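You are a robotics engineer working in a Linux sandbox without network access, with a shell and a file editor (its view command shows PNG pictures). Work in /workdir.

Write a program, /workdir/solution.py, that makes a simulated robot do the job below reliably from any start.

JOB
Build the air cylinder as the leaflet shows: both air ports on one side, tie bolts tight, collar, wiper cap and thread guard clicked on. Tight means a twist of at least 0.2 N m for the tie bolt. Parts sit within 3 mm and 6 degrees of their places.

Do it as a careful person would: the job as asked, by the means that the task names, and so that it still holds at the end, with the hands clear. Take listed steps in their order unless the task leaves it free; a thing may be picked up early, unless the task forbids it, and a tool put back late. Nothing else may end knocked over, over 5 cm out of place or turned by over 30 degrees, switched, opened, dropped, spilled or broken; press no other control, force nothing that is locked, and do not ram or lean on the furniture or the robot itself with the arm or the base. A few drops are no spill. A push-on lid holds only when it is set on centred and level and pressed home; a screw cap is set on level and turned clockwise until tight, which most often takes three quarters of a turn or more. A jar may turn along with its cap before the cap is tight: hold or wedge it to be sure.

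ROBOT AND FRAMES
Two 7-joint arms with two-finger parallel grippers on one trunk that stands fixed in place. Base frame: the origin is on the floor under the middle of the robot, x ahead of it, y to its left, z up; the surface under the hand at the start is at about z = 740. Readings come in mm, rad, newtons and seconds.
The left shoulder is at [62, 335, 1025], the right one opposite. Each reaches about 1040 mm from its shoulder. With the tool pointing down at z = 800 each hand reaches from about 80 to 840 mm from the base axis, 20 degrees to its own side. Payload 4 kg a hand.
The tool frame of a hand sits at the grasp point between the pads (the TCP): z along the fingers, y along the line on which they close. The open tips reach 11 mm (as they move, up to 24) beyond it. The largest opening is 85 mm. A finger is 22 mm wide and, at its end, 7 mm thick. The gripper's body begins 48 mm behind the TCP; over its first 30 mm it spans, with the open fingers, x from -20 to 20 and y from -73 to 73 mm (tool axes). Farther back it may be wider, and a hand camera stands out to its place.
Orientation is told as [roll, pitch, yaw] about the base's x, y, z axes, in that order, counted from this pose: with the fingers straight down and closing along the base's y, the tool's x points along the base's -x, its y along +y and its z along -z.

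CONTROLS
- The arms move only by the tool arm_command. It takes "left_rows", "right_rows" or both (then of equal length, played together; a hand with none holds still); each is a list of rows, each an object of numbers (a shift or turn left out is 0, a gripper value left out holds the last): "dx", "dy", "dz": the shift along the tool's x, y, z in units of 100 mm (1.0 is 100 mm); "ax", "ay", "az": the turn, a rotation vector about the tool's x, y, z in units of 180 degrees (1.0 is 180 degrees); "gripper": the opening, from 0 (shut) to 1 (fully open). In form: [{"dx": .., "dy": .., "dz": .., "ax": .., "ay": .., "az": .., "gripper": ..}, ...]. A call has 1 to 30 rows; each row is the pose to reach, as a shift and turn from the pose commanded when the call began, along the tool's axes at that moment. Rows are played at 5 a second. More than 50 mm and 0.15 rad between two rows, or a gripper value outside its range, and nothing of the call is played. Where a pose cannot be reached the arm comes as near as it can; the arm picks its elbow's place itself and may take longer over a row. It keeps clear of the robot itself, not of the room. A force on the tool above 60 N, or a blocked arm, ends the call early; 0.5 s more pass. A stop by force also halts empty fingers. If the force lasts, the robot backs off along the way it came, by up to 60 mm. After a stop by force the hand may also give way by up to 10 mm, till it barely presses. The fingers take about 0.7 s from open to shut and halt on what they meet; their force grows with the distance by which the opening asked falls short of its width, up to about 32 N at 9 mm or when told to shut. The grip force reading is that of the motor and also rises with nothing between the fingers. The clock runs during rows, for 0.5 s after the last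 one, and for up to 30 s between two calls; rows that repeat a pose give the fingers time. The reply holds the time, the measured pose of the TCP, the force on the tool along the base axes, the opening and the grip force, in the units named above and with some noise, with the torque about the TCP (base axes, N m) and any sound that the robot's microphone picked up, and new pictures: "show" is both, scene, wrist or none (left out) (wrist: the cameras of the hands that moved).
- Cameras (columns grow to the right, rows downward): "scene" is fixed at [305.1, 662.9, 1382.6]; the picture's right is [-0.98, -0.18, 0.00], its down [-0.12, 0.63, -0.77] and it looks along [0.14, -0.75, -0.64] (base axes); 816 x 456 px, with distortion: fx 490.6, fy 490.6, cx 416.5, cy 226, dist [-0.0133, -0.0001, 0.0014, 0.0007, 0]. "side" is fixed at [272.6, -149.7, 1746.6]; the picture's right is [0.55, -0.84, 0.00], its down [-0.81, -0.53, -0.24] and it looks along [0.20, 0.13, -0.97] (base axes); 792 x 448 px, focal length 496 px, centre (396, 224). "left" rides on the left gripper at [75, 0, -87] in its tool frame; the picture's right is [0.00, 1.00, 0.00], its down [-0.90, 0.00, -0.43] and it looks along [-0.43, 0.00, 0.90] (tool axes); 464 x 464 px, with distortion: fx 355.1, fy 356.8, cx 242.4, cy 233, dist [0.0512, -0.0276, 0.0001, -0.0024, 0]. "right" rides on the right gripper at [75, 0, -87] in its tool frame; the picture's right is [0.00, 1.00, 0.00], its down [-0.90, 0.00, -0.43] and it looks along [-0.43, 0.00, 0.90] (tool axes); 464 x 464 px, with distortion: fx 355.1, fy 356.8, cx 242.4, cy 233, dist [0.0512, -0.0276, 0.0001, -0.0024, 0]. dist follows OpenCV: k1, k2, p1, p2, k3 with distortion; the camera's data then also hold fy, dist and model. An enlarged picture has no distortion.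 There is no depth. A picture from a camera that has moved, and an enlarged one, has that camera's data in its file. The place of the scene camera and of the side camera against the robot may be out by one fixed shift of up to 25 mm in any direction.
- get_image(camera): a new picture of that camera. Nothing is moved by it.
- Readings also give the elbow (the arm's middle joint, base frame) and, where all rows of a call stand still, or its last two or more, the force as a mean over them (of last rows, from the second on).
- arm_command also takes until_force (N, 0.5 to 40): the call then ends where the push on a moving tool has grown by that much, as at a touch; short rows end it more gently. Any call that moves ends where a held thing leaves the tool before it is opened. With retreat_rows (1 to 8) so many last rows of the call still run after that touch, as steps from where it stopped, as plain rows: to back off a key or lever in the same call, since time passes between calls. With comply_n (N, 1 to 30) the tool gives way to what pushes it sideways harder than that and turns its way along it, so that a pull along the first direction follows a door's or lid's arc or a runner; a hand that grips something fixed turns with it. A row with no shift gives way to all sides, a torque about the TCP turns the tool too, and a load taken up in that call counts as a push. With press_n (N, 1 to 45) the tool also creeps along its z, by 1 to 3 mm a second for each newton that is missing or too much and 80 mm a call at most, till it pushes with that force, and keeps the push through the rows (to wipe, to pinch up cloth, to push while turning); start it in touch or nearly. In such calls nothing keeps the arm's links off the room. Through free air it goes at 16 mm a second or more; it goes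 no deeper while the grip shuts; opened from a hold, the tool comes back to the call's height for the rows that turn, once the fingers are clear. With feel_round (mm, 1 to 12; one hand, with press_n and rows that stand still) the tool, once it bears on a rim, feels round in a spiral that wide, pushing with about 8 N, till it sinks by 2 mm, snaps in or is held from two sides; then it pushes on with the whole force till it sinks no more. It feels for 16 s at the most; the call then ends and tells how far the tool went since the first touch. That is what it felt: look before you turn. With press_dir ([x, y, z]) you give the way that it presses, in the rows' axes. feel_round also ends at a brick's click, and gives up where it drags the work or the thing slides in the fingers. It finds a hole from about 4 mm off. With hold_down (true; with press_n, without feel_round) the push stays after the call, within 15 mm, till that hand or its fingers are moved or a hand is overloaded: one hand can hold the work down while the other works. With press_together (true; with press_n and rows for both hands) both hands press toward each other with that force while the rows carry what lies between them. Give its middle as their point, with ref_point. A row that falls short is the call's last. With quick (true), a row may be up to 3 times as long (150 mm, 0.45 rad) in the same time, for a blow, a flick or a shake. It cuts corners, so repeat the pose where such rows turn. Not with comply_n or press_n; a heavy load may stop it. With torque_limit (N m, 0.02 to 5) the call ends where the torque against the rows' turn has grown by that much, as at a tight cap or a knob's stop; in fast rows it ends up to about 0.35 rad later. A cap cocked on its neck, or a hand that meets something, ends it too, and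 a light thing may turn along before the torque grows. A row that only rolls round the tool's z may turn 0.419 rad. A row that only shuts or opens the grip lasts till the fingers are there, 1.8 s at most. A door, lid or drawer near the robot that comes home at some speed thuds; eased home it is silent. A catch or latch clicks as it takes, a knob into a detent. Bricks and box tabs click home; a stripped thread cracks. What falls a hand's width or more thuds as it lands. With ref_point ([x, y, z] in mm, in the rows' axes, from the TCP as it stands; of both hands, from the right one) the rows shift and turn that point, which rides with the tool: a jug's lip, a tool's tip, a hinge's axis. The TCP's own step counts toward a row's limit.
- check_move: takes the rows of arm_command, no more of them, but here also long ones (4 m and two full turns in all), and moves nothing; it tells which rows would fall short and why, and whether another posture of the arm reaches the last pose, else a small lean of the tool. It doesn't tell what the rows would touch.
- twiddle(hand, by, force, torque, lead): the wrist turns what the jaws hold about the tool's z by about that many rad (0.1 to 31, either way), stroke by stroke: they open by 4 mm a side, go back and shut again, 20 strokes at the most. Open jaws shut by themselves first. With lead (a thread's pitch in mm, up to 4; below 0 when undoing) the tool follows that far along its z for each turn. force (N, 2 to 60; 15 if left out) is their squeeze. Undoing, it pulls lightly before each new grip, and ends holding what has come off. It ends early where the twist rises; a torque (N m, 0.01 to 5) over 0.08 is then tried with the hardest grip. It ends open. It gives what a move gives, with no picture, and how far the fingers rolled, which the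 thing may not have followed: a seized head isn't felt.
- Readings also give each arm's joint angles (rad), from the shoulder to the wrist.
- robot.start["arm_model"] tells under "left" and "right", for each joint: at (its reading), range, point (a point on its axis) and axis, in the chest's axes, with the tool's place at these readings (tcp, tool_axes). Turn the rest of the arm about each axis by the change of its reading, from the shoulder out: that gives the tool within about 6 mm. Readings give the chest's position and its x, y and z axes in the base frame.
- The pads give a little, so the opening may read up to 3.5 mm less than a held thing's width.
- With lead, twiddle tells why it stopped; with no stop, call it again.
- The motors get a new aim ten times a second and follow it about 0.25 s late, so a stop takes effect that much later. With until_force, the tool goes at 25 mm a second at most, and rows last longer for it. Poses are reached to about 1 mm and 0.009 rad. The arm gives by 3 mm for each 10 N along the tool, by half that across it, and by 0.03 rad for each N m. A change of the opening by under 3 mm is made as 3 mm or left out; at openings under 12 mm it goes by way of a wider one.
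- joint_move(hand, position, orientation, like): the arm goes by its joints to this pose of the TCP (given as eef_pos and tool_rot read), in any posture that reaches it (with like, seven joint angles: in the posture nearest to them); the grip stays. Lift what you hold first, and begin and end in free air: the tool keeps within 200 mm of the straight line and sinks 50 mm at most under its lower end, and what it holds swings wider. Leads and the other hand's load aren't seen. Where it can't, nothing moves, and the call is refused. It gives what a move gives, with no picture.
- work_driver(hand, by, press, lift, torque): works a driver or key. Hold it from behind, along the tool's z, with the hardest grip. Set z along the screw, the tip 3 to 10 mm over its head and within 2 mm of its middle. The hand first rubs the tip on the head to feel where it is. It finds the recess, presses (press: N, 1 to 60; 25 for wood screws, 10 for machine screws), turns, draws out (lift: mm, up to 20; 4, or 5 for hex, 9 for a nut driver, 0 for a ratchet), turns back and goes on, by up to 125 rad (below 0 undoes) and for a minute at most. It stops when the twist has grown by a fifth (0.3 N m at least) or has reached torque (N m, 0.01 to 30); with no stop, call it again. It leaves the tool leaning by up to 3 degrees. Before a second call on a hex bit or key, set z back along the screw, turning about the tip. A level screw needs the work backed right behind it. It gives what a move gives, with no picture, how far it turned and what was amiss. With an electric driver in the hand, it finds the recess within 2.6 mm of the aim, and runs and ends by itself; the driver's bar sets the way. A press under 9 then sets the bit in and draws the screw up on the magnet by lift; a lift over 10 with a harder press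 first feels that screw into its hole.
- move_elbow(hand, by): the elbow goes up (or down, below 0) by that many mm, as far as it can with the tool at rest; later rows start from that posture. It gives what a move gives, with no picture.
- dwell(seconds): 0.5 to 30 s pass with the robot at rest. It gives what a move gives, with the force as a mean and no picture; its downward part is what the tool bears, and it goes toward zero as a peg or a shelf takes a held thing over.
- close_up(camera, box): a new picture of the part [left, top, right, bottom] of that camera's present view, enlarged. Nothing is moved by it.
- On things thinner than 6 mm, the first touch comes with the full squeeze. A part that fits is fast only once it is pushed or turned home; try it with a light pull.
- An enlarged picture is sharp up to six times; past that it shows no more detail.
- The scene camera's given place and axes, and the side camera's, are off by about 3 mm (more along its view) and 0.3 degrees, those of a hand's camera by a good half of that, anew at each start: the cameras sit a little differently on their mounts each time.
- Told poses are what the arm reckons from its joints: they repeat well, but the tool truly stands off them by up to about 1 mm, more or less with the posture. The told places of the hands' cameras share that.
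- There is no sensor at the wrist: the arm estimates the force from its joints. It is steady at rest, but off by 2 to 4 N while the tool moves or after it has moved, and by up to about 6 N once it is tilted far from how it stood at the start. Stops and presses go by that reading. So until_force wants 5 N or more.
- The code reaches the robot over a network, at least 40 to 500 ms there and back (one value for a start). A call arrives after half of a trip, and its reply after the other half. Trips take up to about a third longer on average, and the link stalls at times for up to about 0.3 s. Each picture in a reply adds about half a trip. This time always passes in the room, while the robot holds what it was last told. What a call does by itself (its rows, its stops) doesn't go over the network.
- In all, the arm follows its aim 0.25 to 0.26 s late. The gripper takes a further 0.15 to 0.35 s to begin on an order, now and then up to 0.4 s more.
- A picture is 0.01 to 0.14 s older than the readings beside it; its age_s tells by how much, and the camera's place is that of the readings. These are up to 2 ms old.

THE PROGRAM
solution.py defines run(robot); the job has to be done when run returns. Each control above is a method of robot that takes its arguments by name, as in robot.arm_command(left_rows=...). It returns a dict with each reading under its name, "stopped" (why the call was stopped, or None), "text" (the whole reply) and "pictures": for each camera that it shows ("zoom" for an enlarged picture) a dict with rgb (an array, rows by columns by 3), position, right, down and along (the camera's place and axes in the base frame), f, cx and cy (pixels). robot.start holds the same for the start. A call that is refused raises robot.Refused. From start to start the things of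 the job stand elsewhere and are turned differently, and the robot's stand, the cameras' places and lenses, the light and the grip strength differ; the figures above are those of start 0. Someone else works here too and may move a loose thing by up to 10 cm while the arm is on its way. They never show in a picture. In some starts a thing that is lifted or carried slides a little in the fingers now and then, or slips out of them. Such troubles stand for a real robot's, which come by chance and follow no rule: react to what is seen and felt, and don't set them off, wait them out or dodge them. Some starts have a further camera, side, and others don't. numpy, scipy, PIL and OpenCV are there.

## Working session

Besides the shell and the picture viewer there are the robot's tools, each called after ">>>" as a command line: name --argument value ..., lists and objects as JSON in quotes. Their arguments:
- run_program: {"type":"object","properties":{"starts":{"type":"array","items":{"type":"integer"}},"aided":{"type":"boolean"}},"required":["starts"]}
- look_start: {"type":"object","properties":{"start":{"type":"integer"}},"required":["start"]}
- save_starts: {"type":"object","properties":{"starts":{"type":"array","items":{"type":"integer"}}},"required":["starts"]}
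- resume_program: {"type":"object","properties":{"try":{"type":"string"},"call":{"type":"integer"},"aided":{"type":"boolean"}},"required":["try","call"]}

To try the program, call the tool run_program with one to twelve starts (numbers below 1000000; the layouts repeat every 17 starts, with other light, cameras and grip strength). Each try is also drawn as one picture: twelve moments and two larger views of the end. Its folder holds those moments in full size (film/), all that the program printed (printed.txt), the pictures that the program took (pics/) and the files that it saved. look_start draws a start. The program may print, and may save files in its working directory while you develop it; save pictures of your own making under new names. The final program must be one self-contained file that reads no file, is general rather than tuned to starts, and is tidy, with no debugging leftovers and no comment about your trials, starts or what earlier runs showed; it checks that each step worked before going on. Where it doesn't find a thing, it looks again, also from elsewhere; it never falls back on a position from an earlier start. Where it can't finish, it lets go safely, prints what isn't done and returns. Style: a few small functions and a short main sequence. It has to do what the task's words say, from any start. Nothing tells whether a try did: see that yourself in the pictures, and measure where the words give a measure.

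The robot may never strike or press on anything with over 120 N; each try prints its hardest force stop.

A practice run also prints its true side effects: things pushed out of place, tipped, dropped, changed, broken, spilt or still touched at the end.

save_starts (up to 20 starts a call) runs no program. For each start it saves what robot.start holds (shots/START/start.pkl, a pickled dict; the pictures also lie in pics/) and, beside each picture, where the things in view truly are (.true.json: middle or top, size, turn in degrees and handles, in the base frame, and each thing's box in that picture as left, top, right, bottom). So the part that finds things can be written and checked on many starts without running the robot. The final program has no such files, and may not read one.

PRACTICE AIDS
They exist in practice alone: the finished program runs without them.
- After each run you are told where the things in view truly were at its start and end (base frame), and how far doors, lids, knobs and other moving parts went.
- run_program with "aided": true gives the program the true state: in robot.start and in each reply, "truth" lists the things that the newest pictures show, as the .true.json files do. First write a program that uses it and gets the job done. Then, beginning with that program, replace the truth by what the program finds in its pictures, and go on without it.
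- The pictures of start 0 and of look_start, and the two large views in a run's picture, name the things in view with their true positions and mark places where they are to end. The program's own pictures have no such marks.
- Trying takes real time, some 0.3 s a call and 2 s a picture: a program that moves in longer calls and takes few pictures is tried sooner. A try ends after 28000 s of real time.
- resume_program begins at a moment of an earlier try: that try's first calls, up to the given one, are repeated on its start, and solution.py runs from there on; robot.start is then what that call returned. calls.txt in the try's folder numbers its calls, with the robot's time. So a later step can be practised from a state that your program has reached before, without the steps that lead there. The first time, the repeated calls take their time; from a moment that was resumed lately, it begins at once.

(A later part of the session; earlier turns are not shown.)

```bash
cd /workdir; cat src/a_geometry.py src/e_arm.py
```

```text
"""Assembles the air cylinder of the leaflet with two arms and their hand cameras.

Parts are found and measured by fitting their known outlines to the pictures. Grasps and paths
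are chosen against a height map of the bench. Lengths are in mm, angles in rad; a pose is a
point and a rotation matrix, and the point of a part is the middle of its underside.
"""
from dataclasses import dataclass, replace
from functools import lru_cache
from itertools import product

import cv2
import numpy as np
from scipy.optimize import least_squares
from scipy.spatial.transform import Rotation

TABLE = 740.0
LEVEL = np.eye(3)
UP = np.array([0.0, 0.0, 1.0])
DOWN = np.diag([-1.0, 1.0, -1.0])
SPINS = np.radians(np.arange(0, 360, 15))


class Trouble(Exception):
    """A step did not work out."""


# ---------------------------------------------------------------- geometry

def turn(vector):
    return Rotation.from_rotvec(vector).as_matrix()


def rz(angle):
    c, s = np.cos(angle), np.sin(angle)
    return np.array([[c, -s, 0], [s, c, 0], [0, 0, 1]])


def ry(angle):
    c, s = np.cos(angle), np.sin(angle)
    return np.array([[c, 0, s], [0, 1, 0], [-s, 0, c]])


def tool(yaw, lean=0.0):
    """Fingers down, leaning about their closing line so that the camera comes lower."""
    return rz(yaw) @ ry(-lean) @ DOWN


def unit(v):
    return v / (np.linalg.norm(v, axis=-1, keepdims=True) + 1e-9)


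def gap(a, b):
    """Distance as seen from above."""
    return np.linalg.norm((np.asarray(a) - b)[..., :2], axis=-1)


def within(area, P):
    """Whether points lie over an area, given as its x range and its y range."""
    low, high = np.transpose(area)
    return ((P[..., :2] > low) & (P[..., :2] < high)).all(-1)


def heading(Q):
    return np.arctan2(Q[1, 0], Q[0, 0])


def tilt(Q):
    return np.arccos(np.clip(Q[2, 2], -1, 1))


def along(axis):
    """A frame with this z axis and a level y axis."""
    return rz(np.arctan2(axis[1], axis[0])) @ ry(np.arccos(np.clip(unit(axis)[2], -1, 1)))


def circle(r, z=0.0, n=16):
    a = np.linspace(0, 2 * np.pi, n, endpoint=False)
    return np.c_[r * np.cos(a), r * np.sin(a), np.full(n, z)]


def drum(r, low, high):
    return np.vstack([circle(r, low), circle(r, high)])


def box(xs, ys, zs, step=np.inf):
    """Corners of a box, or points about `step` apart on its faces."""
    axes = [np.linspace(a, b, max(2, int(np.ceil(abs(b - a) / step)) + 1)) for a, b in (xs, ys, zs)]
    P = np.array(list(product(*axes)))
    return P[((P == P.min(0)) | (P == P.max(0))).any(1)]


# ---------------------------------------------------------------- the parts

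class Shape:
    """A turned profile (radius, height), on a square plate with four bolt holes if `plate` is its top."""

    def __init__(self, profile, face, colour, hulls=None, plate=None, light=None):
        self.profile, self.plate = np.array(profile, float), plate
        self.radius, self.height = self.profile.max(0)
        self.face, self.colour, self.light = face, colour, light or (-0.5 if colour is METAL else -1.2, 9)
        self.hulls = hulls or [drum(self.radius, 0, self.height)]
        self.middle = self.height / 2 * UP
        self.reversible = {(r, round(self.height - z, 1)) for r, z in profile} == {(r, round(z, 1)) for r, z in profile}
        section = np.zeros((int(self.height * 10) + 3, int(self.radius * 10) + 3), np.uint8)
        cv2.fillPoly(section, [np.round(self.profile * 10).astype(np.int32)], 1)
        self.section = cv2.erode(section, np.ones((3, 3)))

    def edges(self, eye):
        """Points and tangents of the edges that are seen from `eye`, in the part's own frame."""
        curves = []

        def hoop(r, z, middle=(0, 0, 0)):
            P = circle(r, z, int(16 + 2.5 * r))
            curves.append((P + middle, unit(np.cross(UP, P))))

        def line(a, b):
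            steps = np.linspace(0, 1, int(np.linalg.norm(b - a) / 2) + 3)[1:-1, None]
            curves.append((a + steps * (b - a), 0 * steps + unit(b - a)))

        for (r, z), (r2, z2) in zip(self.profile, np.roll(self.profile, -1, 0)):
            if r > 0 and (self.plate is None or z >= self.plate):
                hoop(r, z)
            if r == r2 and z2 > z + 2 and gap(eye, 0) > r > 0:
                for side in (-1, 1):
                    Q = rz(np.arctan2(eye[1], eye[0]) + side * np.arccos(r / gap(eye, 0)))
                    line(Q @ [r, 0, z], Q @ [r, 0, z2])
        for k in range(4 if self.plate else 0):
            Q = rz(k * np.pi / 2)
            line(Q @ [39.8, -39.8, self.plate], Q @ [39.8, 39.8, self.plate])
            hoop(4.7, self.plate, Q @ HOLE)
            hoop(3.2, self.plate - 1.5, Q @ HOLE)
        P, T = map(np.vstack, zip(*curves))
        steps = np.geomspace(0.4, max(self.height, 2 * self.radius), 50)[:, None]
        X = P[:, None] + unit(eye - P)[:, None] * steps
        i, j = np.round(X[..., 2] * 10).astype(int), np.round(gap(X, 0) * 10).astype(int)
        inside = (i >= 0) & (i < self.section.shape[0]) & (j < self.section.shape[1])
        seen = ~(self.section[i * inside, j * inside] * inside).any(1)
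        return P[seen], T[seen]


def ring(outer, bore, height, colour, bevel=1.0, bore_bevel=1.0, **looks):
    a, b, c, d = bore / 2, outer / 2, bore_bevel, bevel
    profile = [(a + c, 0), (b - d, 0), (b, d), (b, height - d), (b - d, height), (a + c, height), (a, height - c), (a, c)]
    return Shape(profile, (a, b, height - 0.5), colour, **looks)


HOLE = np.array([30.0, 30.0, 0.0])
METAL = (0.02, -0.03)
KNOB = Shape([(0, 133), (7.2, 133), (7.2, 147), (12.65, 147), (12.65, 159.1), (11.45, 160.2), (0, 160.2)], (0, 11.4, 160), METAL,
             hulls=[drum(12.7, 133, 160.2)], light=(-9, 0.3))
THREAD = Shape([(0, 0), (2.9, 0.2), (2.95, 16), (3, 133), (0, 133)], (0, 3, 16), METAL)  # its two ends, without the flanks
STUB = Shape([(0, 0), (3, 0), (3, 11), (0, 11)], (0, 3, 11), METAL)
# face: inner radius, outer radius and height of what shows from above; colour: log red/green, log blue/green;
# light: the range of its log brightness against the bench.
SHAPES = {
    'base': Shape([(0, 34), (24.6, 34), (24.6, 38.8), (23.4, 40), (12, 40), (12, 44), (11, 45), (9.7, 45), (8.5, 43.8),
                   (8.5, 21), (0, 21)], (26, 38, 34), METAL, plate=34,
                  hulls=[box((-40, 40), (-60, 60), (0, 10), 12), box((-40, 40), (-40, 40), (0, 34)), drum(25, 34, 40),
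                         drum(12, 40, 45), box((40, 56), (-8, 8), (12, 30))]),
    'barrel seal': ring(57, 50, 4, (0.29, 0.42), 0.9, 1.1),
    'bumper ring': ring(40, 25, 8, (0.32, -0.65)),
    'piston rod': Shape([(0, 0), (7, 0), (8, 1), (8, 24), (24, 24), (24, 28.5), (23.5, 29), (12, 29), (12, 64), (10.5, 65.5),
                         (8, 65.5), (8, 159.5), (5.8, 161), (5.8, 175), (4.8, 176), (0, 176)], (13, 24, 28), METAL,
                        hulls=[drum(24, 24, 29), drum(12, 0, 65), drum(8, 65, 160), drum(6, 160, 176)]),
    'piston seal': Shape([(13.5, 0), (15, 0), (16.8, 2), (24, 0), (24.4, 0.8), (23, 4.5), (24.4, 8.2), (24, 9), (16.8, 7),
                          (15, 9), (13.5, 9), (12.5, 8), (12.5, 1)], (12.5, 24.4, 8.5), (-0.44, 0.37)),
    'guide ring': ring(48.8, 25, 10, METAL, 0.9),
    'magnet ring': ring(47, 25, 8, (0.29, -0.16), light=(-0.7, 0.35)),
    'piston disc': ring(48.3, 16.8, 8, METAL, 1.1),
    'collar': ring(28, 16.8, 11, (0.17, -0.56), 0.8),
    'barrel': ring(57, 50, 96, METAL, 0.2, 1.4),
    'stepped seal': Shape([(20.5, 0), (23, 0), (24.5, 1.5), (24.5, 6), (28.5, 6), (28.5, 8.5), (28, 9), (21.5, 9), (20.5, 8)],
                          (20.5, 28.5, 8.5), (-0.57, -0.37)),
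    'head': Shape([(16.9, 26), (16.9, 37.7), (16.6, 38), (12.8, 38), (12, 37.2), (12, 18), (8.5, 18), (8.5, 0), (16.9, 0)],
                  (19, 38, 26), METAL, plate=26,
                  hulls=[box((-40, 40), (-40, 40), (0, 26), 12), drum(17, 26, 38), box((40, 56), (-8, 8), (6, 24))]),
    'tie bolt': Shape([(0, 0), (2.5, 0), (3, 0.5), (3, 16), (3, 133), *KNOB.profile[1:]], KNOB.face, METAL,
                      hulls=[drum(3, 0, 133), *KNOB.hulls], light=(-9, -0.1)),
    'guide bush': ring(23.2, 16.8, 26, (0.26, -0.4), 0.8, 0.8),
    'wiper cap': Shape([(15.5, 0), (16.2, 0.7), (16.2, 11), (14.2, 13), (8.4, 13), (8.4, 10), (13, 10), (13, 0)],
                       (8.4, 16, 12), (-0.65, -0.02)),
    'thread guard': Shape([(0, 15), (6, 15), (6, 0.8), (6.8, 0), (8.6, 0), (9.5, 0.9), (9.5, 16.2), (8, 17.7), (0, 17.7)],
                          (0, 9.4, 16.5), (0.9, 0.0)),
}


@dataclass(eq=False)
class Part:
    """A part and its pose; the x axis of the base and of the head points to the air port."""
    name: str
    at: np.ndarray
    Q: np.ndarray

    @property
    def shape(self):
        return SHAPES[self.name]

    @property
    def upright(self):
        return tilt(self.Q) < 0.2

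    @property
    def gauge(self):
        """The shape by which it is measured; of a standing bolt little shows but the knob."""
        return KNOB if self.name == 'tie bolt' and self.upright else self.shape

    @property
    def middle(self):
        return self.point(self.shape.middle)

    def point(self, local):
        return self.at + np.asarray(local, float) @ self.Q.T

    def solids(self):
        return [self.point(hull) for hull in self.shape.hulls]

    def raised(self, height):
        return Part(self.name, self.at + height * UP, self.Q)

    def reversed(self):
        """Its pose if the other end is taken for its underside."""
        return self.point(2 * self.shape.middle), self.Q @ DOWN

    def showpiece(self):
        """Points round that portion of the part by which it is measured."""
        if self.shape.plate:
            return self.point(box((-40, 40), (-40, 40), (self.shape.plate, self.shape.height)))
        return self.point(np.vstack(self.gauge.hulls))


# ---------------------------------------------------------------- the arms

CAMERA = np.array([75.0, 0.0, -87.0])
OPTICS = np.array([[0, 1, 0], [-0.9024, 0, -0.431], [-0.431, 0, 0.9024]])  # the camera's right, down and along
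UPPER_ARM, FOREARM, WRIST, EASY_REACH = 420.8, 314.3, 309.5, 722
SHOULDER_TORQUE = 33.8  # N m, the most that leaves enough for lifting
OPEN = 85


def tip(opening):
    """How far the finger tips stand beyond the TCP."""
    return np.sqrt(57.15 ** 2 - (opening / 2 - 5.5) ** 2) - 32.25


def gripper(opening, end, step=np.inf, inset=0):
    """Solids of the hand in the tool frame, with the finger tips at `end`."""
    w = opening / 2
    finger = ((11, w + inset, w + 8, end - 14, end), (11, w + inset, w + 13, end - 38, end - 14), (18, w + inset, w + 30, -48, end - 36),
              (18, 42, 50 + 0.55 * w, -66, -48), (18, 42, 66 + 0.17 * w, -96, -66))
    body = ((-20, 20), (-42, 42), (-103, -48)), ((-55, -27), (-18, 18), (-121, -85)), ((65, 99), (-15, 15), (-119, -85))
    wrist = box((30, 77), (-48, 48), (-165, -140), 2 * step), np.vstack([circle(r, z) for r, z in (
        (38, -103), (38, -140), (46, -170), (46, -220), (50, -290), (50, -360))])
    return ([box((-x, x), (side * a, side * b), (low, high), step) for x, a, b, low, high in finger for side in (-1, 1)]
            + [box(*spans, step) for spans in body] + list(wrist))


class Arm:
    """An arm with its gripper and camera.

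    `load` is the part that it holds, in the tool frame, at the opening `hold`; `release` is the opening that lets it go;
    `source` is that part as it lay, with the pose in which it was gripped.
    """

    def __init__(self, robot, hand):
        self.robot, self.hand, side = robot, hand, 1 if hand == 'left' else -1
        self.shoulder = robot.start['chest position'] + np.array([60, 330 * side, 0])
        self.rest, self.other_rest = np.array([240, 330 * side, 1120]), np.array([240, -330 * side, 1120])
        self.signs = np.array([-side, 1, side, 1, side, 1, side])
        self.lens, self.correction, self.grey = robot.start['pictures'][hand], np.zeros(6), None
        self.load, self.hold, self.release, self.source = None, 0, OPEN, None
        self.sounds, self.mishaps, self.mount = '', [], LEVEL
        self.read(robot.start)
        self.mount = self.poses(self.joints[None])[1][0].T @ self.R

    def read(self, reply, aim=None):
        """Takes in a reply. `aim` is the pose that was commanded, and is kept unless the tool has not got there."""
        self.at = np.array(reply[self.hand + '_eef_pos'])
        self.R = Rotation.from_euler('xyz', reply[self.hand + '_tool_rot']).as_matrix() @ DOWN
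        self.aim = aim if aim and not reply['stopped'] and np.linalg.norm(aim[0] - self.at) < 2.5 else (self.at, self.R)
        self.joints, self.width = reply[self.hand + '_joint angles'] * self.signs, reply[self.hand + '_width']
        self.sounds += str(reply.get('heard', ''))
        if self.load and self.width < self.hold - 4:
            name = self.load.name
            self.grip(min(self.hold + 8, OPEN))
            raise Trouble(f'the {name} slipped out of the fingers')
        return reply['stopped'] or ''

    def poses(self, joints):
        """The tool poses for rows of joint angles."""
        upper = Rotation.from_euler('ZYZ', joints[:, :3])
        fore = upper * Rotation.from_euler('Y', joints[:, 3:4])
        R = (fore * Rotation.from_euler('ZYZ', joints[:, 4:])).as_matrix() @ self.mount
        return self.shoulder + UPPER_ARM * upper.apply(UP) + FOREARM * fore.apply(UP) + WRIST * R[..., 2], R

    def posture(self, at, R):
        """The joint angles, elbow up, for one tool pose or for many."""
        d = at - WRIST * R[..., 2] - self.shoulder
        elbow = np.arccos(np.clip(((d * d).sum(-1) - UPPER_ARM ** 2 - FOREARM ** 2) / (2 * UPPER_ARM * FOREARM), -1, 1))
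        swing = np.arctan2(d[..., 1], d[..., 0])
        lift = np.arctan2(gap(d, 0), d[..., 2]) - np.arctan2(FOREARM * np.sin(elbow), UPPER_ARM + FOREARM * np.cos(elbow))
        fore = Rotation.from_euler('ZY', np.stack([swing, lift + elbow], -1))
        wrist = (fore.inv() * Rotation.from_matrix(R @ self.mount.T)).as_euler('ZYZ')
        return np.concatenate([np.stack([swing, lift, 0 * lift, elbow], -1), wrist], -1)

    def elbow(self, at, R):
        return self.shoulder + UPPER_ARM * Rotation.from_euler('ZY', self.posture(at, R)[..., :2]).apply(UP)

    def strain(self, at, R, weight=0):
        """Zero for a comfortable pose, more near the arm's limits and where it has had a mishap, infinite beyond the limits."""
        elbow, twist, bend, roll = np.moveaxis(abs(self.posture(at, R)[..., 3:]), -1, 0)
        wrist = at - WRIST * R[..., 2]
        apart = np.minimum(gap(at, self.other_rest), gap(wrist, self.other_rest))
        torque = (30.6 * gap(wrist, self.shoulder) + (10 + weight) * gap(at, self.shoulder)) / 1000
        room = np.array([elbow - 0.25, 2.5 - elbow, (2.8 - twist) / 3, (bend - 0.25) / 1.5, 1.97 - bend, (2.8 - roll) / 1.5,
                         apart / 300 - 0.7, (SHOULDER_TORQUE - torque) / 5])
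        mishaps = sum((gap(at, place) < 40) & ((R * axes).sum((-2, -1)) > 2.85) for place, axes in self.mishaps)
        return np.where(room.min(0) > 0, 2 * np.maximum(0, 0.4 - room).sum(0) + mishaps, np.inf)

    def mishap(self, text):
        """A trouble that may be due to the present pose, which is less liked from now on."""
        self.mishaps.append((self.at, self.R))
        return Trouble(text)

    def within_reach(self, at, R):
        """The orientation tipped, wrist toward the shoulder, until the arm reaches the place in it."""
        for _ in range(2):
            d = at - WRIST * R[..., 2] - self.shoulder
            axis, excess = np.cross(R[..., 2], unit(d)), np.linalg.norm(d, axis=-1) - EASY_REACH
            R = turn(axis * np.clip(excess / WRIST / (axis * axis).sum(-1), 0, 0.5)[..., None]) @ R
        return R

    def play(self, path, opening=None, **options):
        """Runs through tool poses, and returns why it stopped early, if it did."""
        for first in range(0, len(path), 30):
            rows, (start, axes) = [], self.aim
            for at, R in path[first:first + 30]:
                shift, spin = (at - start) @ axes / 100, Rotation.from_matrix(axes.T @ R).as_rotvec() / np.pi
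                rows.append(dict(zip(('dx', 'dy', 'dz', 'ax', 'ay', 'az'), [*shift.tolist(), *spin.tolist()])))
            if opening is not None:
                rows[0]['gripper'] = min(float(opening) / OPEN, 1.0)
            reply = self.robot.arm_command(**{self.hand + '_rows': rows}, **options)
            stopped = self.read(reply, (at, R))
            if stopped:
                return stopped
        return ''

    def move(self, at, R=None, step=40, touch=None, opening=None):
        """Goes straight to a pose. With `touch` (N) it stops on contact, and tells whether it did.

        The force reading wanders, so a contact far from the goal counts only when it is met twice.
        """
        R, met = self.aim[1] if R is None else R, np.inf
        for _ in range(5):
            start, axes = self.aim
            spin = Rotation.from_matrix(R @ axes.T).as_rotvec()
            n = int(max(np.linalg.norm(at - start) / step, np.linalg.norm(spin) / 0.14)) + 1
            path = [(start + (at - start) * k / n, turn(spin * k / n) @ axes) for k in [*range(1, n + 1), n]]
            stopped = self.play(path, opening, **({'until_force': touch} if touch else {}))
            short = np.linalg.norm(at - self.at)
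            if touch and 'force' in stopped:
                if short < 9 or short > met - 4:
                    return True
                met = short
            elif stopped and 'held thing' not in stopped:
                raise self.mishap(stopped)
            elif not stopped and (short < 2.5 or touch and short < 6):
                return short >= 2.5 and touch < 10
        raise self.mishap(f'the {self.hand} hand falls short of its goal')

    def jump(self, at, R, joints, splits=2):
        """Goes to a pose by the joints; in stages, and at last in straight steps, if the swing is refused."""
        try:
            stopped = self.read(self.robot.joint_move(
                hand=self.hand, position=at.tolist(), like=(joints * self.signs).tolist(),
                orientation=Rotation.from_matrix(R @ DOWN).as_euler('xyz').tolist()), (at, R))
        except self.robot.Refused:
            way = np.linspace(self.joints, joints, 5)[1:]
            poses = list(zip(*self.poses(way)))
            if splits:
                self.jump(*poses[1], way[1], splits - 1)
                return self.jump(at, R, joints, splits - 1)
            for pose in poses[:-1] + [(at, R)]:
                self.move(*pose)
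            return
        if stopped and 'held thing' not in stopped:
            raise self.mishap(stopped)
        if stopped:
            self.jump(at, R, joints)

    def rise(self, height):
        self.move(self.aim[0] + height * UP, step=8)

    def grip(self, opening):
        self.load = None
        self.play([self.aim] * 4, opening)

    def let_go(self):
        self.grip(self.release)
        self.rise(25)

    def press(self, force, **options):
        """Pushes straight down with a steady force."""
        self.play([self.aim] * 9, press_n=force, press_dir=(-UP @ self.R).tolist(), **options)
        self.aim = self.at, self.R

    def carry(self, part):
        """Takes note of where the held part is."""
        self.load = Part(part.name, (part.at - self.at) @ self.R, self.R.T @ part.Q)

    def held(self):
        return Part(self.load.name, self.at + self.R @ self.load.at, self.R @ self.load.Q)

    def solids(self):
        return [self.at + solid @ self.R.T for solid in gripper(self.width, tip(self.width) + 1)[:11]]

    def picture(self):
        return View(self.robot.get_image(camera=self.hand)['pictures'][self.hand], self.correction).hide_hand(self.solids())

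    def zoom(self, points, margin):
        """An enlarged picture of these points and of so many mm round them."""
        d = ((points - self.at) @ self.R - CAMERA) @ OPTICS.T
        scale, side = self.lens['f'] / d[:, 2:].clip(20), len(self.lens['rgb']) - 1
        uv = [self.lens['cx'], self.lens['cy']] + scale * d[:, :2]
        low, high = (uv - margin * scale).min(0).clip(0, side), (uv + margin * scale).max(0).clip(0, side)
        size = int(max(side / 6, *(high - low)))
        left, top = ((low + high - size) / 2).clip(0, side - size).astype(int).tolist()
        reply = self.robot.close_up(camera=self.hand, box=[left, top, left + size, top + size])
        return View(reply['pictures']['zoom'], self.correction, self.grey).hide_hand(self.solids())
```

```bash
cd /workdir; cat src/d_bench.py; cat x5.py; cat x4.py; cat dev.py; cat build.py
```

```text
# ---------------------------------------------------------------- the bench

MARGINS = (-2, 0, 2, 4, 8, 14, 24)
CROWDING = np.array([np.inf, 16, 8, 4, 2, 0.8, 0.3, 0])  # cost by the number of margins that are kept
RACK_TOP = np.array([(-25, -43, 42), (25, -43, 42), (25, -267, 42), (-25, -267, 42)], float)
LEAFLET_FACE = np.array([(0, -210, 1), (0, 210, 1), (145, 210, 251), (145, -210, 251)], float)
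RAILS = 13.7  # the barrel seal is laid out on two rails of this height
# Distinct colours come first, so that the grey parts are looked for among fewer things.
PLAIN_FIRST = ('barrel seal', 'stepped seal', 'piston seal', 'piston seal', 'bumper ring', 'wiper cap', 'thread guard',
               'collar', 'magnet ring', 'guide bush', 'head', 'base', 'piston disc', 'guide ring', 'barrel', 'piston rod',
               *['tie bolt'] * 4)


class Relief:
    """Height maps of what stands on the bench, widened by each of the margins."""
    CORNER, CELL = np.array([0, -750]), 2.0

    def __init__(self, solids):
        top = np.full((750, 600), TABLE, np.float32)
        for solid in sorted(solids, key=lambda s: s[:, 2].max()):
            cells = np.rint((solid[:, :2] - self.CORNER) / self.CELL).astype(np.int32)
            cv2.fillConvexPoly(top, cv2.convexHull(cells), float(solid[:, 2].max()))
        self.maps = [(cv2.erode if m < 0 else cv2.dilate)(top, cv2.getStructuringElement(cv2.MORPH_ELLIPSE, (abs(m) + 1,) * 2))
                     for m in MARGINS]

    def cells(self, P):
        i, j = np.moveaxis(np.rint((P[..., :2] - self.CORNER) / self.CELL).astype(int), -1, 0)
        return j.clip(0, 749) * 600 + i.clip(0, 599)

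    def room(self, P):
        """The level distance from each point to the nearest thing."""
        return self.CELL * cv2.distanceTransform((self.maps[1] <= TABLE).astype(np.uint8), cv2.DIST_L2, 5).take(self.cells(P))

    def rises(self, P, slack=np.inf):
        """For each margin: how far each set of points has to go up to keep it. `slack` caps the margin below."""
        cells = self.cells(P)
        return np.array([(top.take(cells) + np.minimum(m, slack) - P[..., 2]).max(-1) for m, top in zip(MARGINS, self.maps)])

    def crowding(self, P, slack=np.inf):
        return CROWDING[(self.rises(P, slack) <= 0.01).sum(0)]


class Bench:
    """What stands where: the furniture, the loose parts, and the cylinder as far as it is built."""

    def __init__(self):
        self.rack = self.leaflet = None
        self.loose, self.built = [], []

    @property
    def base(self):
        return self.built[0]

    def add(self, part):
        (self.built if part.name == 'base' else self.loose).append(part)

    def remove(self, part):
        self.loose, self.built = ([p for p in parts if p is not part] for parts in (self.loose, self.built))

    def missing(self):
        known = [part.name for part in self.loose + self.built]
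        return [name for name in SHAPES if known.count(name) < PLAIN_FIRST.count(name)]

    def on_rack(self, P):
        return self.rack[0] + np.asarray(P, float) @ self.rack[1].T

    def racked(self, views):
        """The bolts that stand in the rack."""
        slots = [Part('tie bolt', self.on_rack((0, -71 - 56 * k, 5.5)), self.rack[1]) for k in range(4)]
        return [bolt for score, bolt in (best_sight(views, slot, 5) for slot in slots) if score > 0.25]

    def fixtures(self):
        at, Q = self.leaflet
        slabs = [at + box((x - 2, 280 - 0.8 * x), (-212, 212), (0, 1.75 * (x + 10))) @ Q.T for x in range(0, 150, 10)]
        return slabs + [self.on_rack(box((-26, 26), ys, (0, top))) for ys, top in (((-267, -43), 42), ((-345, -267), 26))]

    def surroundings(self):
        """The stand of the barrel seal, the table's two open edges, the two walls, and the work place beyond the tape."""
        return [self.on_rack(box(*spans)) for spans in (
            ((-26, 26), (-43, 38), (0, RAILS - 1)), ((-340, 335), (-465, -436), (0, 0.1)), ((-500, -310), (-460, 900), (0, 0.1)),
            ((-900, 500), (-800, -457), (0, 900)), ((335, 600), (-800, 900), (0, 900)),
            ((-320, 335), (460, 900), (0, 80)), ((80, 335), (460, 900), (0, 300)))]

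    def solids(self, without=()):
        return self.fixtures() + [s for part in self.loose + self.built if part not in without for s in part.solids()]

    def relief(self, without=()):
        return Relief(self.solids(without) + self.surroundings() if self.rack else [])

    def beside(self, point):
        """The solids other than those that stand round this point."""
        return self.solids([part for part in self.loose + self.built if gap(part.at, point) < 10])

    def flush_with(self, goal):
        """The built parts that the fingers come down on by design when they set a part on the cylinder."""
        on_cylinder = self.built and gap(goal.at, self.base.at) < 45
        return [part for part in self.built if on_cylinder and part.name not in ('piston rod', 'tie bolt')]

    def in_front_of(self, part, height):
        """What may cover a view from above onto the part at this height."""
        return [np.maximum(s, [-np.inf, -np.inf, height]) for s in self.solids([part]) if s[:, 2].max() > height + 1]

    def area(self, near=np.zeros(3), reach=np.inf):
        """The x range and the y range of the work place, or of what lies within reach of a point."""
        low, high = self.on_rack([(-345, -465, 0), (335, 450, 0)])
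        return tuple(zip(np.maximum(low, near - reach), np.minimum(high, near + reach)))[:2]

    def free_places(self):
        return self.on_rack(list(product(range(-280, 200, 12), range(-390, 340, 12), [0])))

    def shift_cylinder(self, anchor, at, Q):
        """Takes the built parts along to where one of them has been seen."""
        spin, old = rz(heading(Q @ anchor.Q.T)), anchor.at.copy()
        for part in self.built:
            part.at, part.Q = np.append(at[:2], old[2]) + spin @ (part.at - old), spin @ part.Q

    def anchor(self):
        """The square part that is on top of the cylinder, by which it is located."""
        return [part for part in self.built if part.shape.plate][-1]

    def find_fixtures(self, views):
        at, Q, score = locate(views, RACK_TOP, (650, -90, TABLE), 240)
        if score < 0.8:
            raise Trouble('the bolt rack is not in sight')
        self.rack = at, Q
        self.leaflet = locate(views, LEAFLET_FACE, self.on_rack((100, 165, 0)), 90)[:2]

    def find(self, views, name):
        found = [c for view in views * (name != 'tie bolt') for c in upright_candidates(view, name, TABLE, self.area())
                 if gap(c[1].at, self.rack[0]) > 35]
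        if name == 'barrel seal':
            found += [c for view in views for c in upright_candidates(view, name, TABLE + RAILS, self.area())
                      if gap(c[1].at, self.rack[0]) < 25]
        score, part = max(found, key=lambda t: t[0], default=(0, None))
        return part if score > 0.4 else None

    def perches(self, area):
        """Points over an area at which the middle of a fallen part may be: just above the table or above other things."""
        P = np.stack(np.meshgrid(*(np.arange(*span, 4) for span in (*area, (TABLE + 4, TABLE + 200)))), -1).reshape(-1, 3)
        relief = Relief(self.fixtures()[-2:] + [s for part in self.loose + self.built for s in part.solids()])
        return P[P[:, 2] < relief.maps[-1].take(relief.cells(P)) + 28]

    def lookalikes(self, name):
        """The solids of the known things that could be taken for this part."""
        shape, parts = SHAPES[name], self.loose + self.built
        if shape.colour is METAL:
            return self.solids() + self.surroundings()[:3]
        return (self.fixtures()[:-2] + [p.solids()[-1] for p in parts if p.shape.plate]
                + [s for p in parts if hue_match(np.array([*p.shape.colour, 0]), shape) > 0.1 for s in p.solids()])

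    def hints(self, views, name):
        """The places at which a part that does not stand on the table is most likely to be."""
        views, found = [view.hide_only(self.lookalikes(name)) for view in views], []
        if name not in LONG:
            return blobs(views, name, self.perches(self.area()))
        for _, part in settled(views, long_guesses(views, name, self.area())):
            found += [part.middle] * all(gap(part.middle, other) > 50 for other in found)
        return found[:3]

    def identify(self, views, name, near):
        """The pose in which close views of a place show a part best, and its score. Standing on the table is favoured."""
        views, area = [view.hide_only(self.lookalikes(name)) for view in views], self.area(near, 90)
        if name in LONG:
            guesses = long_guesses(views, name, self.area(near, 170))
        else:
            middle = blobs(views, name, self.perches(area))[0]
            guesses = short_guesses([view.hide_only(self.in_front_of(None, middle[2] + 6)) for view in views], name, middle)
        found = [(score, part) for score, part in settled(views, guesses) if np.vstack(part.solids())[:, 2].min() > TABLE - 6]
        for view in views * (name != 'tie bolt'):
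            found += [(1.2 * agreement(views, part), part) for _, part in upright_candidates(view, name, TABLE, area, 1)]
        score, part = max(found, key=lambda t: t[0], default=(0, None))
        if part and part.shape.plate:
            face_port(views[0], part)
        elif part and part.shape.reversible and part.Q[2, 2] < 0:
            part.at, part.Q = part.reversed()
        return score, part

    def follow_cylinder(self, views):
        """Looks for the cylinder if it does not stand where it stood."""
        anchor = self.anchor()
        if best_sight(views, anchor, 4)[0] < 0.3:
            found = [c for view in views for c in upright_candidates(view, anchor.name, anchor.at[2], self.area())]
            score, seen = max((c for c in found if gap(c[1].at, anchor.at) < 130), key=lambda t: t[0], default=(0, None))
            if score > 0.3:
                self.shift_cylinder(anchor, seen.at, seen.Q)

    def update(self, views, afresh):
        """Confirms the known parts, and looks for the others standing on the table."""
        def hide(solids):
            for view in views:
                view.hide(solids)

        if self.rack is None:
            self.find_fixtures(views)
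        hide(self.fixtures()[:-2])
        if self.built:
            self.follow_cylinder(views)
        known, doubtful, self.loose = self.loose, [], self.racked(views)
        for part in [part for part in known if part.gauge is not KNOB and not (afresh and part.upright)]:
            score, moved = best_sight(views, part, 4)
            (self.loose if score > 0.4 else doubtful).append(moved if score > 0.4 else part)
        wanted = list(PLAIN_FIRST)
        for part in self.loose + self.built:
            hide(part.solids())
            wanted.remove(part.name)
        for name in wanted:
            if name != 'barrel seal':
                hide(self.fixtures()[-2:] + self.surroundings()[:1])
            part = self.find(views, name) or next((p for p in doubtful if p.name == name and p not in self.loose), None)
            if part:
                self.add(part)
                hide(part.solids())

# experiment: tip parts over, then stand them up again
def _truth(cell, name):
    r = cell.robot.get_image(camera='side' if 'side' in cell.robot.start['pictures'] else 'scene')
    key = {'barrel': 'cylinder barrel', 'head': 'cylinder head'}.get(name, name)
    return [(np.round(t['centre']).tolist(), round(t.get('tilt', 0))) for t in r.get('truth') or [] if t['name'] == key]
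def run(robot):
    _S['t0'] = _time.time(); r = _Robot(robot); cell = Cell(r); b = cell.bench
    rng = np.random.default_rng(int(abs(robot.start['left_eef_pos'] @ np.array([1e3, 1e2, 10]))))
    try:
        persist(cell, get_ready)
        for name in NAMES:
            _S['step'] += 1; log(f"==== step {_S['step']} {name}")
            try:
                part = next(p for p in b.loose if p.name == name)
                recipe = SPARE_HOLDS[name] if RECIPES[name].inside or name in ('wiper cap', 'thread guard') else RECIPES[name]
                best = (Plan(np.inf), None)
                slant = {'barrel seal': 0.8, 'head': 1.5}.get(name, 2.0)
                for yaw in SPINS[::3]:
                    for cost, goal in free_spots(cell, part, rz(yaw) @ ry(-slant))[:1]:
                        if name == 'barrel seal': goal = Part(name, b.base.at + rz(yaw) @ [50, 0, 60], rz(yaw) @ ry(0.8))
                        plan = plan_carry(cell, part, goal.raised(25), TABLE, replace(recipe, aim=0, free=0, clicks=False, sides=(), lean=1))
                        best = min(best, (plan, goal), key=lambda t: t[0].cost)
                plan, goal = best
                if not plan.arm: _print(name, 'no plan to tip'); continue
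                pick(cell, part, plan); arm = plan.arm; w = arm.width
                cell.travel(arm, *tool_pose(arm.load, goal.raised(25 if name != 'head' else 3), plan.spin)); arm.let_go()
                survey(cell, 0); t0 = _truth(cell, name); retrieve(cell, name); out = []
                for _ in range(3):
                    part = next((p for p in b.loose if p.name == name), None)
                    if part is None: out.append('lost'); break
                    out.append(f'{part.middle.round()} {np.degrees(tilt(part.Q)):.0f}')
                    if part.upright and part.at[2] < 743: break
                    plan, spot = plan_aside(cell, part)
                    if not plan.arm: out.append('no plan'); break
                    set_aside(cell, part, plan, spot); out.append(f'(c{plan.cost:.0f} to {np.degrees(tilt(spot.Q)):.0f})')
                cell.park(); _print(name, 'w', w, t0, *out, _truth(cell, name))
            except cell.faults as f:
                print(f'{name}: {f}'); put_back(cell)
        cell.park()
    except Exception:
        log(_tb.format_exc()); _print(_tb.format_exc()[-500:])
    _pickle.dump({k: _S.get(k) for k in ('fits', 'states', 'errs', 'replies', 'exams')}, open('dev.pkl', 'wb'))
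NAMES = ['stepped seal', 'barrel seal', 'wiper cap', 'thread guard', 'head']

# experiment: drop some parts on their way
_jump = Arm.jump
def _jump2(self, at, R, joints, splits=2):
    if 'drops' not in _S:
        _S['rng'] = np.random.default_rng(int(abs(self.robot.start['left_eef_pos'] @ np.array([1e3, 1e2, 10]))))
        pool = [1, 2, 3, 4, 5, 6, 7, 8, 9, 10, 11, 12, 13, 15, 18, 19, 20]
        _S['drops'] = set(_S['rng'].choice(pool, NDROP, replace=False).tolist()); log('DROPS', sorted(_S['drops']))
    if self.load and _S['step'] in _S['drops'] and splits == 2:
        _S['drops'].remove(_S['step']); k = float(np.clip(_S['rng'].uniform(-0.2, 1.3), 0, 1))
        j = self.joints + k * (joints - self.joints); p, Q = (x[0] for x in self.poses(j[None]))
        if k == 1: _jump(self, at, R, joints)
        elif k > 0: _jump(self, p, Q, j)
        load, recipe = self.load, RECIPES[self.load.name]; log('!! DROP', load.name, f'k {k:.2f}', self.held().at); _print('DROP', load.name, round(k, 2), self.held().at.round())
        self.load = None; self.play([self.aim] * 4, self.release - 3 * bool(recipe.inside)); self.play([self.aim] * 4, recipe.squeeze); self.load = load
    return _jump(self, at, R, joints, splits)
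Arm.jump = _jump2
NDROP = 5


# ================= development only
import time as _time, pickle as _pickle, base64 as _b64, traceback as _tb, os as _os
np.set_printoptions(precision=2, suppress=True, linewidth=250)
_LOG = open('log.txt', 'w'); _S = dict(calls=0, t=0, depth=0)
def log(*a): print(*a, file=_LOG, flush=True)
def _deg(Q): return np.degrees([-Q[1, 2], Q[0, 2], heading(Q)]).round(1)
class _Robot:
    def __init__(s, r): s.r = r; s.start = r.start; s.Refused = r.Refused
    def __getattr__(s, name):
        def call(**kw):
            _S['calls'] += 1
            try: r = getattr(s.r, name)(**kw)
            except s.r.Refused as e:
                log(f"  #{_S['calls']} {name} REFUSED {e}"); raise
            _S.setdefault('replies', {})[_S['calls']] = (name, {k: ({c: {x: y for x, y in p.items() if x != 'rgb'} for c, p in v.items()} if k == 'pictures' else v) for k, v in r.items()})
            _S['t'] = r.get('t', _S['t']); h = kw.get('hand') or kw.get('camera') or ('left' if 'left_rows' in kw else 'right')
            if name in ('close_up', 'get_image'): log(f"  #{_S['calls']} {name} {h}")
            else:
                extra = ' '.join(f'{k}={kw[k]}' for k in ('until_force', 'press_n', 'by') if k in kw)
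                log(f"  #{_S['calls']} {name[:5]} {h[0]} t{r['t']} n{len(kw.get(h + '_rows', []))} {extra} p{r[h + '_eef_pos']} F{r[h + '_force']} w{r[h + '_width']}",
                    *([f"rolled {r['fingers rolled']}"] if 'fingers rolled' in r else []), *(['STOP ' + r['stopped'][:70]] if r['stopped'] else []), *([f"HEARD {r['heard']}"] if r.get('heard') else []))
            return r
        return call
_read = Arm.read
def _read2(self, reply, aim=None):
    old = getattr(self, 'aim', None)
    try: return _read(self, reply, aim)
    finally:
        if aim and old and not reply['stopped']: _S.setdefault('errs', []).append((np.linalg.norm(aim[0] - old[0]), *(self.at - aim[0]), *Rotation.from_matrix(self.R @ aim[1].T).as_rotvec()))
        if 'short' in reply['text'] or 'not reach' in reply['text']: log('   TEXT', [l for l in reply['text'].split('\n') if 'short' in l])
Arm.read = _read2
_fit = View.fit
def _fit2(self, shape, at, Q, *a, **k):
    r = _fit(self, shape, at, Q, *a, **k); name = ([n for n in SHAPES if SHAPES[n] is shape] + ['tie bolt'])[0]; p = Part(name, r[0], r[1])
    try: extra = f'col {colour_match(self, p):.2f} vis {self.in_sight(p):.2f}'
    except Exception: extra = ''
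    log(f"    fit {name} {r[0]} moved {r[0] - at} rot {_deg(r[1])} score {r[2]:.2f} {extra}")
    _S.setdefault('fits', []).append((_S['calls'], name, at, Q, r[0], r[1], r[2], self.eye, self.axes, self.grey, np.packbits(self.hidden)))
    return r
View.fit = _fit2
_search = View.search
def _search2(self, shape, at, Q, reach, pivot=np.inf):
    r = _search(self, shape, at, Q, reach, pivot)
    if pivot < 1000:
        log(f'    tip search {reach} moved {r[0] - at} score {r[1]:.2f}')
        if reach < 10: _S.setdefault('fits', []).append((_S['calls'], 'tip', at, Q, r[0], Q, r[1], self.eye, self.axes, self.grey, np.packbits(self.hidden)))
    return r
View.search = _search2
def _wrap(name, show):
    f = globals()[name]
    def g(*a, **k):
        log(f'>> {name}', show(*a, **k)); r = f(*a, **k)
        if name in ('inspect',): log(f'<< {name}', r and (r.at - a[1]().at, _deg(r.Q @ a[1]().Q.T)))
        if name in ('survey',):
            log('<< survey missing', a[0].bench.missing(), 'rack', a[0].bench.rack[0], '; '.join(f'{p.name} {p.at.round()} {tilt(p.Q):.2f}' for p in a[0].bench.built + a[0].bench.loose))
        if name == 'calibrate': log('<< cal', a[1].correction)
        if name == 'measure_load': log('<< load', a[0].load.at, 'world tilt', _deg(a[0].held().Q))
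        if name == 'measure_tip': log('<< tip', a[0].held().at, _S.get('last_search'))
        if name == 'screw': log('<< screw', r)
        return r
    globals()[name] = g
def _lean(plan, part): return round(float(np.arccos(-tool_pose(plan.grasp, part)[1][2, 2])), 2)
_wrap('pick', lambda c, part, plan: f'{part.name} {part.at} {plan.arm.hand} cost {plan.cost:.1f} lean {_lean(plan, part)} rise {plan.rise:.0f}')
_wrap('put', lambda c, plan, goal, entry: f'goal {goal().at} entry {entry:.0f}')
for _n in ('inspect', 'survey', 'calibrate', 'measure_load', 'measure_tip', 'screw', 'press_home', 'set_aside'): _wrap(_n, lambda *a, **k: '')
_persist = persist
def _dump(cell):
    b = cell.bench; P = lambda L: [(p.name, p.at.tolist(), p.Q.tolist()) for p in L]
    return dict(rack=[x.tolist() for x in b.rack], leaflet=[x.tolist() for x in b.leaflet], loose=P(b.loose), built=P(b.built),
                arms=[(a.correction.tolist(), a.grey.tolist(), a.mount.tolist(), {k: a.lens[k] for k in ('f', 'cx', 'cy')}) for a in cell.arms])
def persist(cell, task, *args):
    _S['step'] = _S.get('step', -1) + 1
    if RESUME and _S['step'] < RESUME['step']: return
    if RESUME and _S['step'] == RESUME['step']:
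        b = cell.bench; P = lambda L: [Part(n, np.array(a), np.array(Q)) for n, a, Q in L]
        b.rack, b.leaflet = [tuple(map(np.array, RESUME[k])) for k in ('rack', 'leaflet')]; b.loose, b.built = P(RESUME['loose']), P(RESUME['built'])
        for a, (c, g, m, l) in zip(cell.arms, RESUME['arms']): a.correction, a.grey, a.mount = np.array(c), np.array(g), np.array(m)
    log(f"==== step {_S['step']} {task.__name__} {args} call {_S['calls']} t {_S['t']} real {_time.time() - _S['t0']:.0f}")
    if cell.bench.rack: _S.setdefault('states', {})[_S['step']] = dict(_dump(cell), step=_S['step'], call=_S['calls'])
    if _S['step'] > LAST: raise Trouble('stop')
    if task is tighten and SKIP: return
    return _persist(cell, task, *args)
_print = print
def print(*a, **k):
    if 'file' not in k: log('!!', *a); _print(f"[{_S.get('step')}#{_S['calls']}]", str(a[0])[:90])
    else: _print(*a, **k)
_run = run
_judge = judge
def judge(view, part, reach):
    r = _judge(view, part, reach)
    if reach in (0.7, 2.5) and _S.get('judged') is not None: _S['judged'].append((r[0], r[1], view))
    return r
_inspect = inspect
def inspect(cell, goal):
    _S['judged'] = []; r = _inspect(cell, goal)
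    judged, _S['judged'] = _S['judged'], None
    if judged:
        s, p, v = max(judged, key=lambda t: t[0]); log(f'   judged {s:.2f} dz {p.at[2] - goal().at[2]:.1f} col {colour_match(v, p):.2f} vis {v.in_sight(p):.2f}')
        if r is None: _S.setdefault('fits', []).append((_S['calls'], p.name, goal().at, p.Q, p.at, p.Q, s, v.eye, v.axes, v.grey, np.packbits(v.hidden)))
    return r
def run(robot):
    _S['t0'] = _time.time()
    if RESUME:
        _S['calls'] = RESUME['call']
        robot.start['pictures'] = {h: dict(RESUME['arms'][i][3], rgb=np.zeros((464, 464, 3))) for i, h in enumerate(('left', 'right'))}
    try: _run(_Robot(robot))
    except Exception:
        log(_tb.format_exc()); _print(_tb.format_exc()[-500:])
    _pickle.dump({k: _S.get(k) for k in ('fits', 'states', 'errs', 'replies', 'exams')}, open('dev.pkl', 'wb'))
    import resource; _print('MB', resource.getrusage(resource.RUSAGE_SELF).ru_maxrss // 1024, 't', _S['t'], 'real', round(_time.time() - _S['t0']), 'calls', _S['calls'])
_identify = Bench.identify
def _identify2(self, views, name, near):
    t0 = _time.time(); r = _identify(self, views, name, near)
    log(f'<< identify {name} near {np.round(near)} views {len(views)} score {r[0]:.2f}', r[1] and (r[1].middle, r[1].Q[:, 2]), f'{_time.time() - t0:.0f}s')
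    P = lambda L: [(p.name, p.at, p.Q) for p in L]
    _S.setdefault('exams', []).append(dict(call=_S['calls'], name=name, near=near, score=r[0], part=r[1] and (r[1].at, r[1].Q), bench=(self.rack, self.leaflet, P(self.loose), P(self.built)),
        views=[(v.told, v.eye, v.axes, v.grey, np.packbits(v.hand)) for v in views]))
    return r
Bench.identify = _identify2
_plan_aside = plan_aside
def plan_aside(cell, part):
    t0 = _time.time(); r = _plan_aside(cell, part)
    log(f'<< plan_aside {part.name} cost {r[0].cost:.1f}', r[1] and (r[1].at, r[1].Q[:, 2], r[0].recipe.width), f'{_time.time() - t0:.0f}s'); return r
_best_plan = best_plan
def best_plan(*a):
    t0 = _time.time(); r = _best_plan(*a); log(f'<< best_plan cost {r[0].cost:.1f} {_time.time() - t0:.0f}s'); return r
# usage: build.py [final] [skip] [last=N] [resume=runs/dir:step]
import sys,glob,pickle
a=dict((x.split('=')+[1])[:2] for x in sys.argv[1:])
s=''.join(open(f).read() for f in sorted(glob.glob('/workdir/src/*.py')))
if 'final' not in a:
    res=None
    if 'resume' in a:
        d,k=a['resume'].split(':'); res=pickle.load(open(d+'/dev.pkl','rb'))['states'][int(k)]; print('resume at call',res['call'])
    s+=f"\n\nSKIP={'skip' in a}; LAST={a.get('last',99)}; RESUME={res!r}\n"+open('/workdir/dev.py').read()
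    if 'extra' in a: s+=open(a['extra']).read()
compile(s,'solution.py','exec'); open('/workdir/solution.py','w').write(s); print(len(s.split('\n')),'lines')
```

```bash
cd /workdir; ls runs | tail -8; grep -n "==== step" runs/041_start85/log.txt; awk '/==== step 1 /,/==== step 2 /' runs/041_start85/log.txt | cut -c1-190 | head -60
```

```text
040_start89
040_start90
040_start91
040_start92
041_start85
041_start87
041_start88
041_start89
1:==== step 0 get_ready () call 0 t 0 real 0
75:==== step 1 stepped seal
142:==== step 2 barrel seal
222:==== step 3 wiper cap
223:==== step 4 thread guard
289:==== step 5 head
==== step 1 stepped seal
>> pick stepped seal [558.61 149.86 740.  ] right cost 6.2 lean 1.0 rise 0
  #60 arm_c l t155.7 n3  p[446.0, 164.3, 970.6] F[-0.5, -0.5, 0.0] w85.0
  #61 joint l t162.2 n0  p[239.9, 329.6, 1120.0] F[0.9, 1.2, -0.7] w85.0
  #62 arm_c l t163.1 n2 until_force=12 p[240.0, 329.6, 1120.1] F[0.8, 1.2, -0.7] w85.0
  #63 joint r t169.2 n0  p[563.6, 141.5, 974.9] F[1.9, 0.1, -0.3] w85.0
  #64 arm_c r t176.5 n6 until_force=12 p[563.6, 140.5, 811.8] F[1.7, 0.5, 3.7] w71.4
  #65 close_up right
    fit stepped seal [561.24 148.48 739.47] moved [ 2.63 -1.38 -0.53] rot [-0. -0. -0.] score 0.64 col 1.00 vis 1.00
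  #66 arm_c r t177.6 n2  p[566.6, 139.7, 801.6] F[0.4, -0.7, 1.1] w71.4
  #67 arm_c r t180.6 n12 until_force=6 p[566.3, 140.1, 761.3] F[0.7, -0.2, 2.3] w71.4
  #68 arm_c r t182.6 n4  p[567.0, 139.2, 761.3] F[1.1, -0.3, 2.5] w46.4
  #69 arm_c r t184.3 n6  p[566.3, 139.1, 781.5] F[0.8, -0.5, 0.3] w46.0
  #70 arm_c r t185.7 n4  p[566.3, 139.4, 811.0] F[2.3, -1.4, 0.5] w46.4
  #71 arm_c r t187.5 n6  p[566.3, 139.2, 982.0] F[2.1, -0.4, 1.4] w46.0
  #72 joint r t194.9 n0  p[394.1, 3.8, 998.0] F[0.0, -0.7, -0.1] w46.0
  #73 arm_c r t203.7 n7 until_force=12 p[394.1, 3.0, 795.4] F[-0.6, 0.5, 1.9] w46.0
  #74 arm_c r t205.5 n4  p[394.1, 3.0, 795.5] F[-0.6, 0.5, 1.9] w71.4
  #75 arm_c r t207.1 n5  p[393.9, 3.5, 820.3] F[0.5, -0.7, 0.4] w71.4
>> survey 
  #76 arm_c r t208.8 n6  p[394.4, 2.8, 997.6] F[-0.5, 0.0, 0.5] w71.4
  #77 joint r t213.5 n0  p[240.4, -329.5, 1120.2] F[0.2, 0.1, 0.4] w71.4
  #78 arm_c r t214.9 n2 until_force=12 p[240.1, -329.8, 1120.0] F[0.7, 0.3, 0.7] w85.0
  #79 joint l t217.7 n0  p[419.6, 179.5, 1078.8] F[-0.5, 1.6, 0.6] w85.0
  #80 arm_c l t218.7 n2 until_force=12 p[419.4, 179.9, 1079.1] F[-0.6, 1.7, 0.7] w85.0
  #81 get_image left
  #82 joint l t221.3 n0  p[669.5, 179.5, 1077.9] F[-1.5, 0.8, 0.5] w85.0
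  #83 arm_c l t222.2 n2 until_force=12 p[669.9, 180.3, 1079.5] F[-0.8, 0.6, 0.2] w85.0
  #84 get_image left
  #85 joint l t225.5 n0  p[419.3, -80.6, 1079.2] F[0.3, 1.4, -1.4] w85.0
  #86 arm_c l t226.5 n2 until_force=12 p[419.6, -79.9, 1079.2] F[0.1, 1.5, -1.2] w85.0
  #87 get_image left
  #88 joint l t230.8 n0  p[239.9, 329.8, 1119.9] F[1.5, -0.2, 0.1] w85.0
  #89 arm_c l t231.7 n2 until_force=12 p[240.1, 329.7, 1119.8] F[1.7, -0.3, 0.3] w85.0
  #90 joint r t234.7 n0  p[670.1, -99.4, 1079.0] F[-0.8, -1.0, 0.1] w85.0
  #91 arm_c r t235.7 n2 until_force=12 p[669.6, -99.9, 1079.5] F[-1.0, -1.1, 0.4] w85.0
  #92 get_image right
  #93 joint r t238.2 n0  p[689.6, -360.5, 1079.5] F[0.8, 1.0, 0.8] w85.0
  #94 arm_c r t239.2 n2 until_force=12 p[689.8, -360.1, 1079.0] F[0.7, 1.3, 0.8] w85.0
  #95 get_image right
  #96 joint r t242.0 n0  p[419.8, -350.2, 1079.1] F[-0.5, 0.0, 1.3] w85.0
  #97 arm_c r t243.0 n2 until_force=12 p[419.8, -350.2, 1079.1] F[-0.4, -0.1, 1.1] w85.0
  #98 get_image right
<< survey missing [] rack [566.  -40.5 740. ] base [446. 127. 740.] 0.00; tie bolt [ 567. -112.  746.] 0.00; tie bolt [ 568. -168.  746.] 0.00; tie bolt [ 568. -224.  746.] 0.00; tie bolt [ 
  #99 get_image side
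  #100 joint r t251.8 n0  p[559.8, 78.9, 971.4] F[-0.2, -0.8, 0.7] w85.0
  #101 arm_c r t254.6 n3 until_force=12 p[560.0, 79.1, 921.3] F[-1.0, 0.5, 0.2] w85.0
  #102 close_up right
  #103 arm_c r t255.9 n3  p[560.1, 78.9, 971.7] F[-0.6, 0.8, 1.2] w85.0
  #104 joint r t268.7 n0  p[490.0, 170.2, 972.0] F[0.0, -0.6, 1.2] w85.0
  #105 arm_c r t271.4 n3 until_force=12 p[490.0, 170.4, 921.8] F[-0.3, 0.3, 1.1] w85.0
  #106 close_up right
  #107 arm_c r t272.8 n3  p[489.9, 170.1, 971.9] F[0.1, 0.1, 0.8] w85.0
  #108 joint r t282.1 n0  p[594.5, 141.9, 971.8] F[1.4, 0.4, -0.3] w85.0
  #109 arm_c r t283.3 n2 until_force=12 p[594.4, 142.2, 962.3] F[1.5, 0.7, 0.1] w85.0
  #110 arm_c r t284.4 n2 until_force=12 p[594.6, 142.5, 952.2] F[0.0, 1.7, -0.8] w85.0
  #111 arm_c r t285.6 n2 until_force=12 p[594.4, 142.4, 942.2] F[0.1, 0.9, 1.2] w85.0
  #112 arm_c r t286.7 n2 until_force=12 p[594.1, 142.3, 932.6] F[1.3, -0.5, 1.7] w85.0
  #113 close_up right
<< identify stepped seal near [560. 151. 744.] views 3 score 0.85 (array([559.92, 150.97, 744.5 ]), array([0., 0., 1.])) 9s
```

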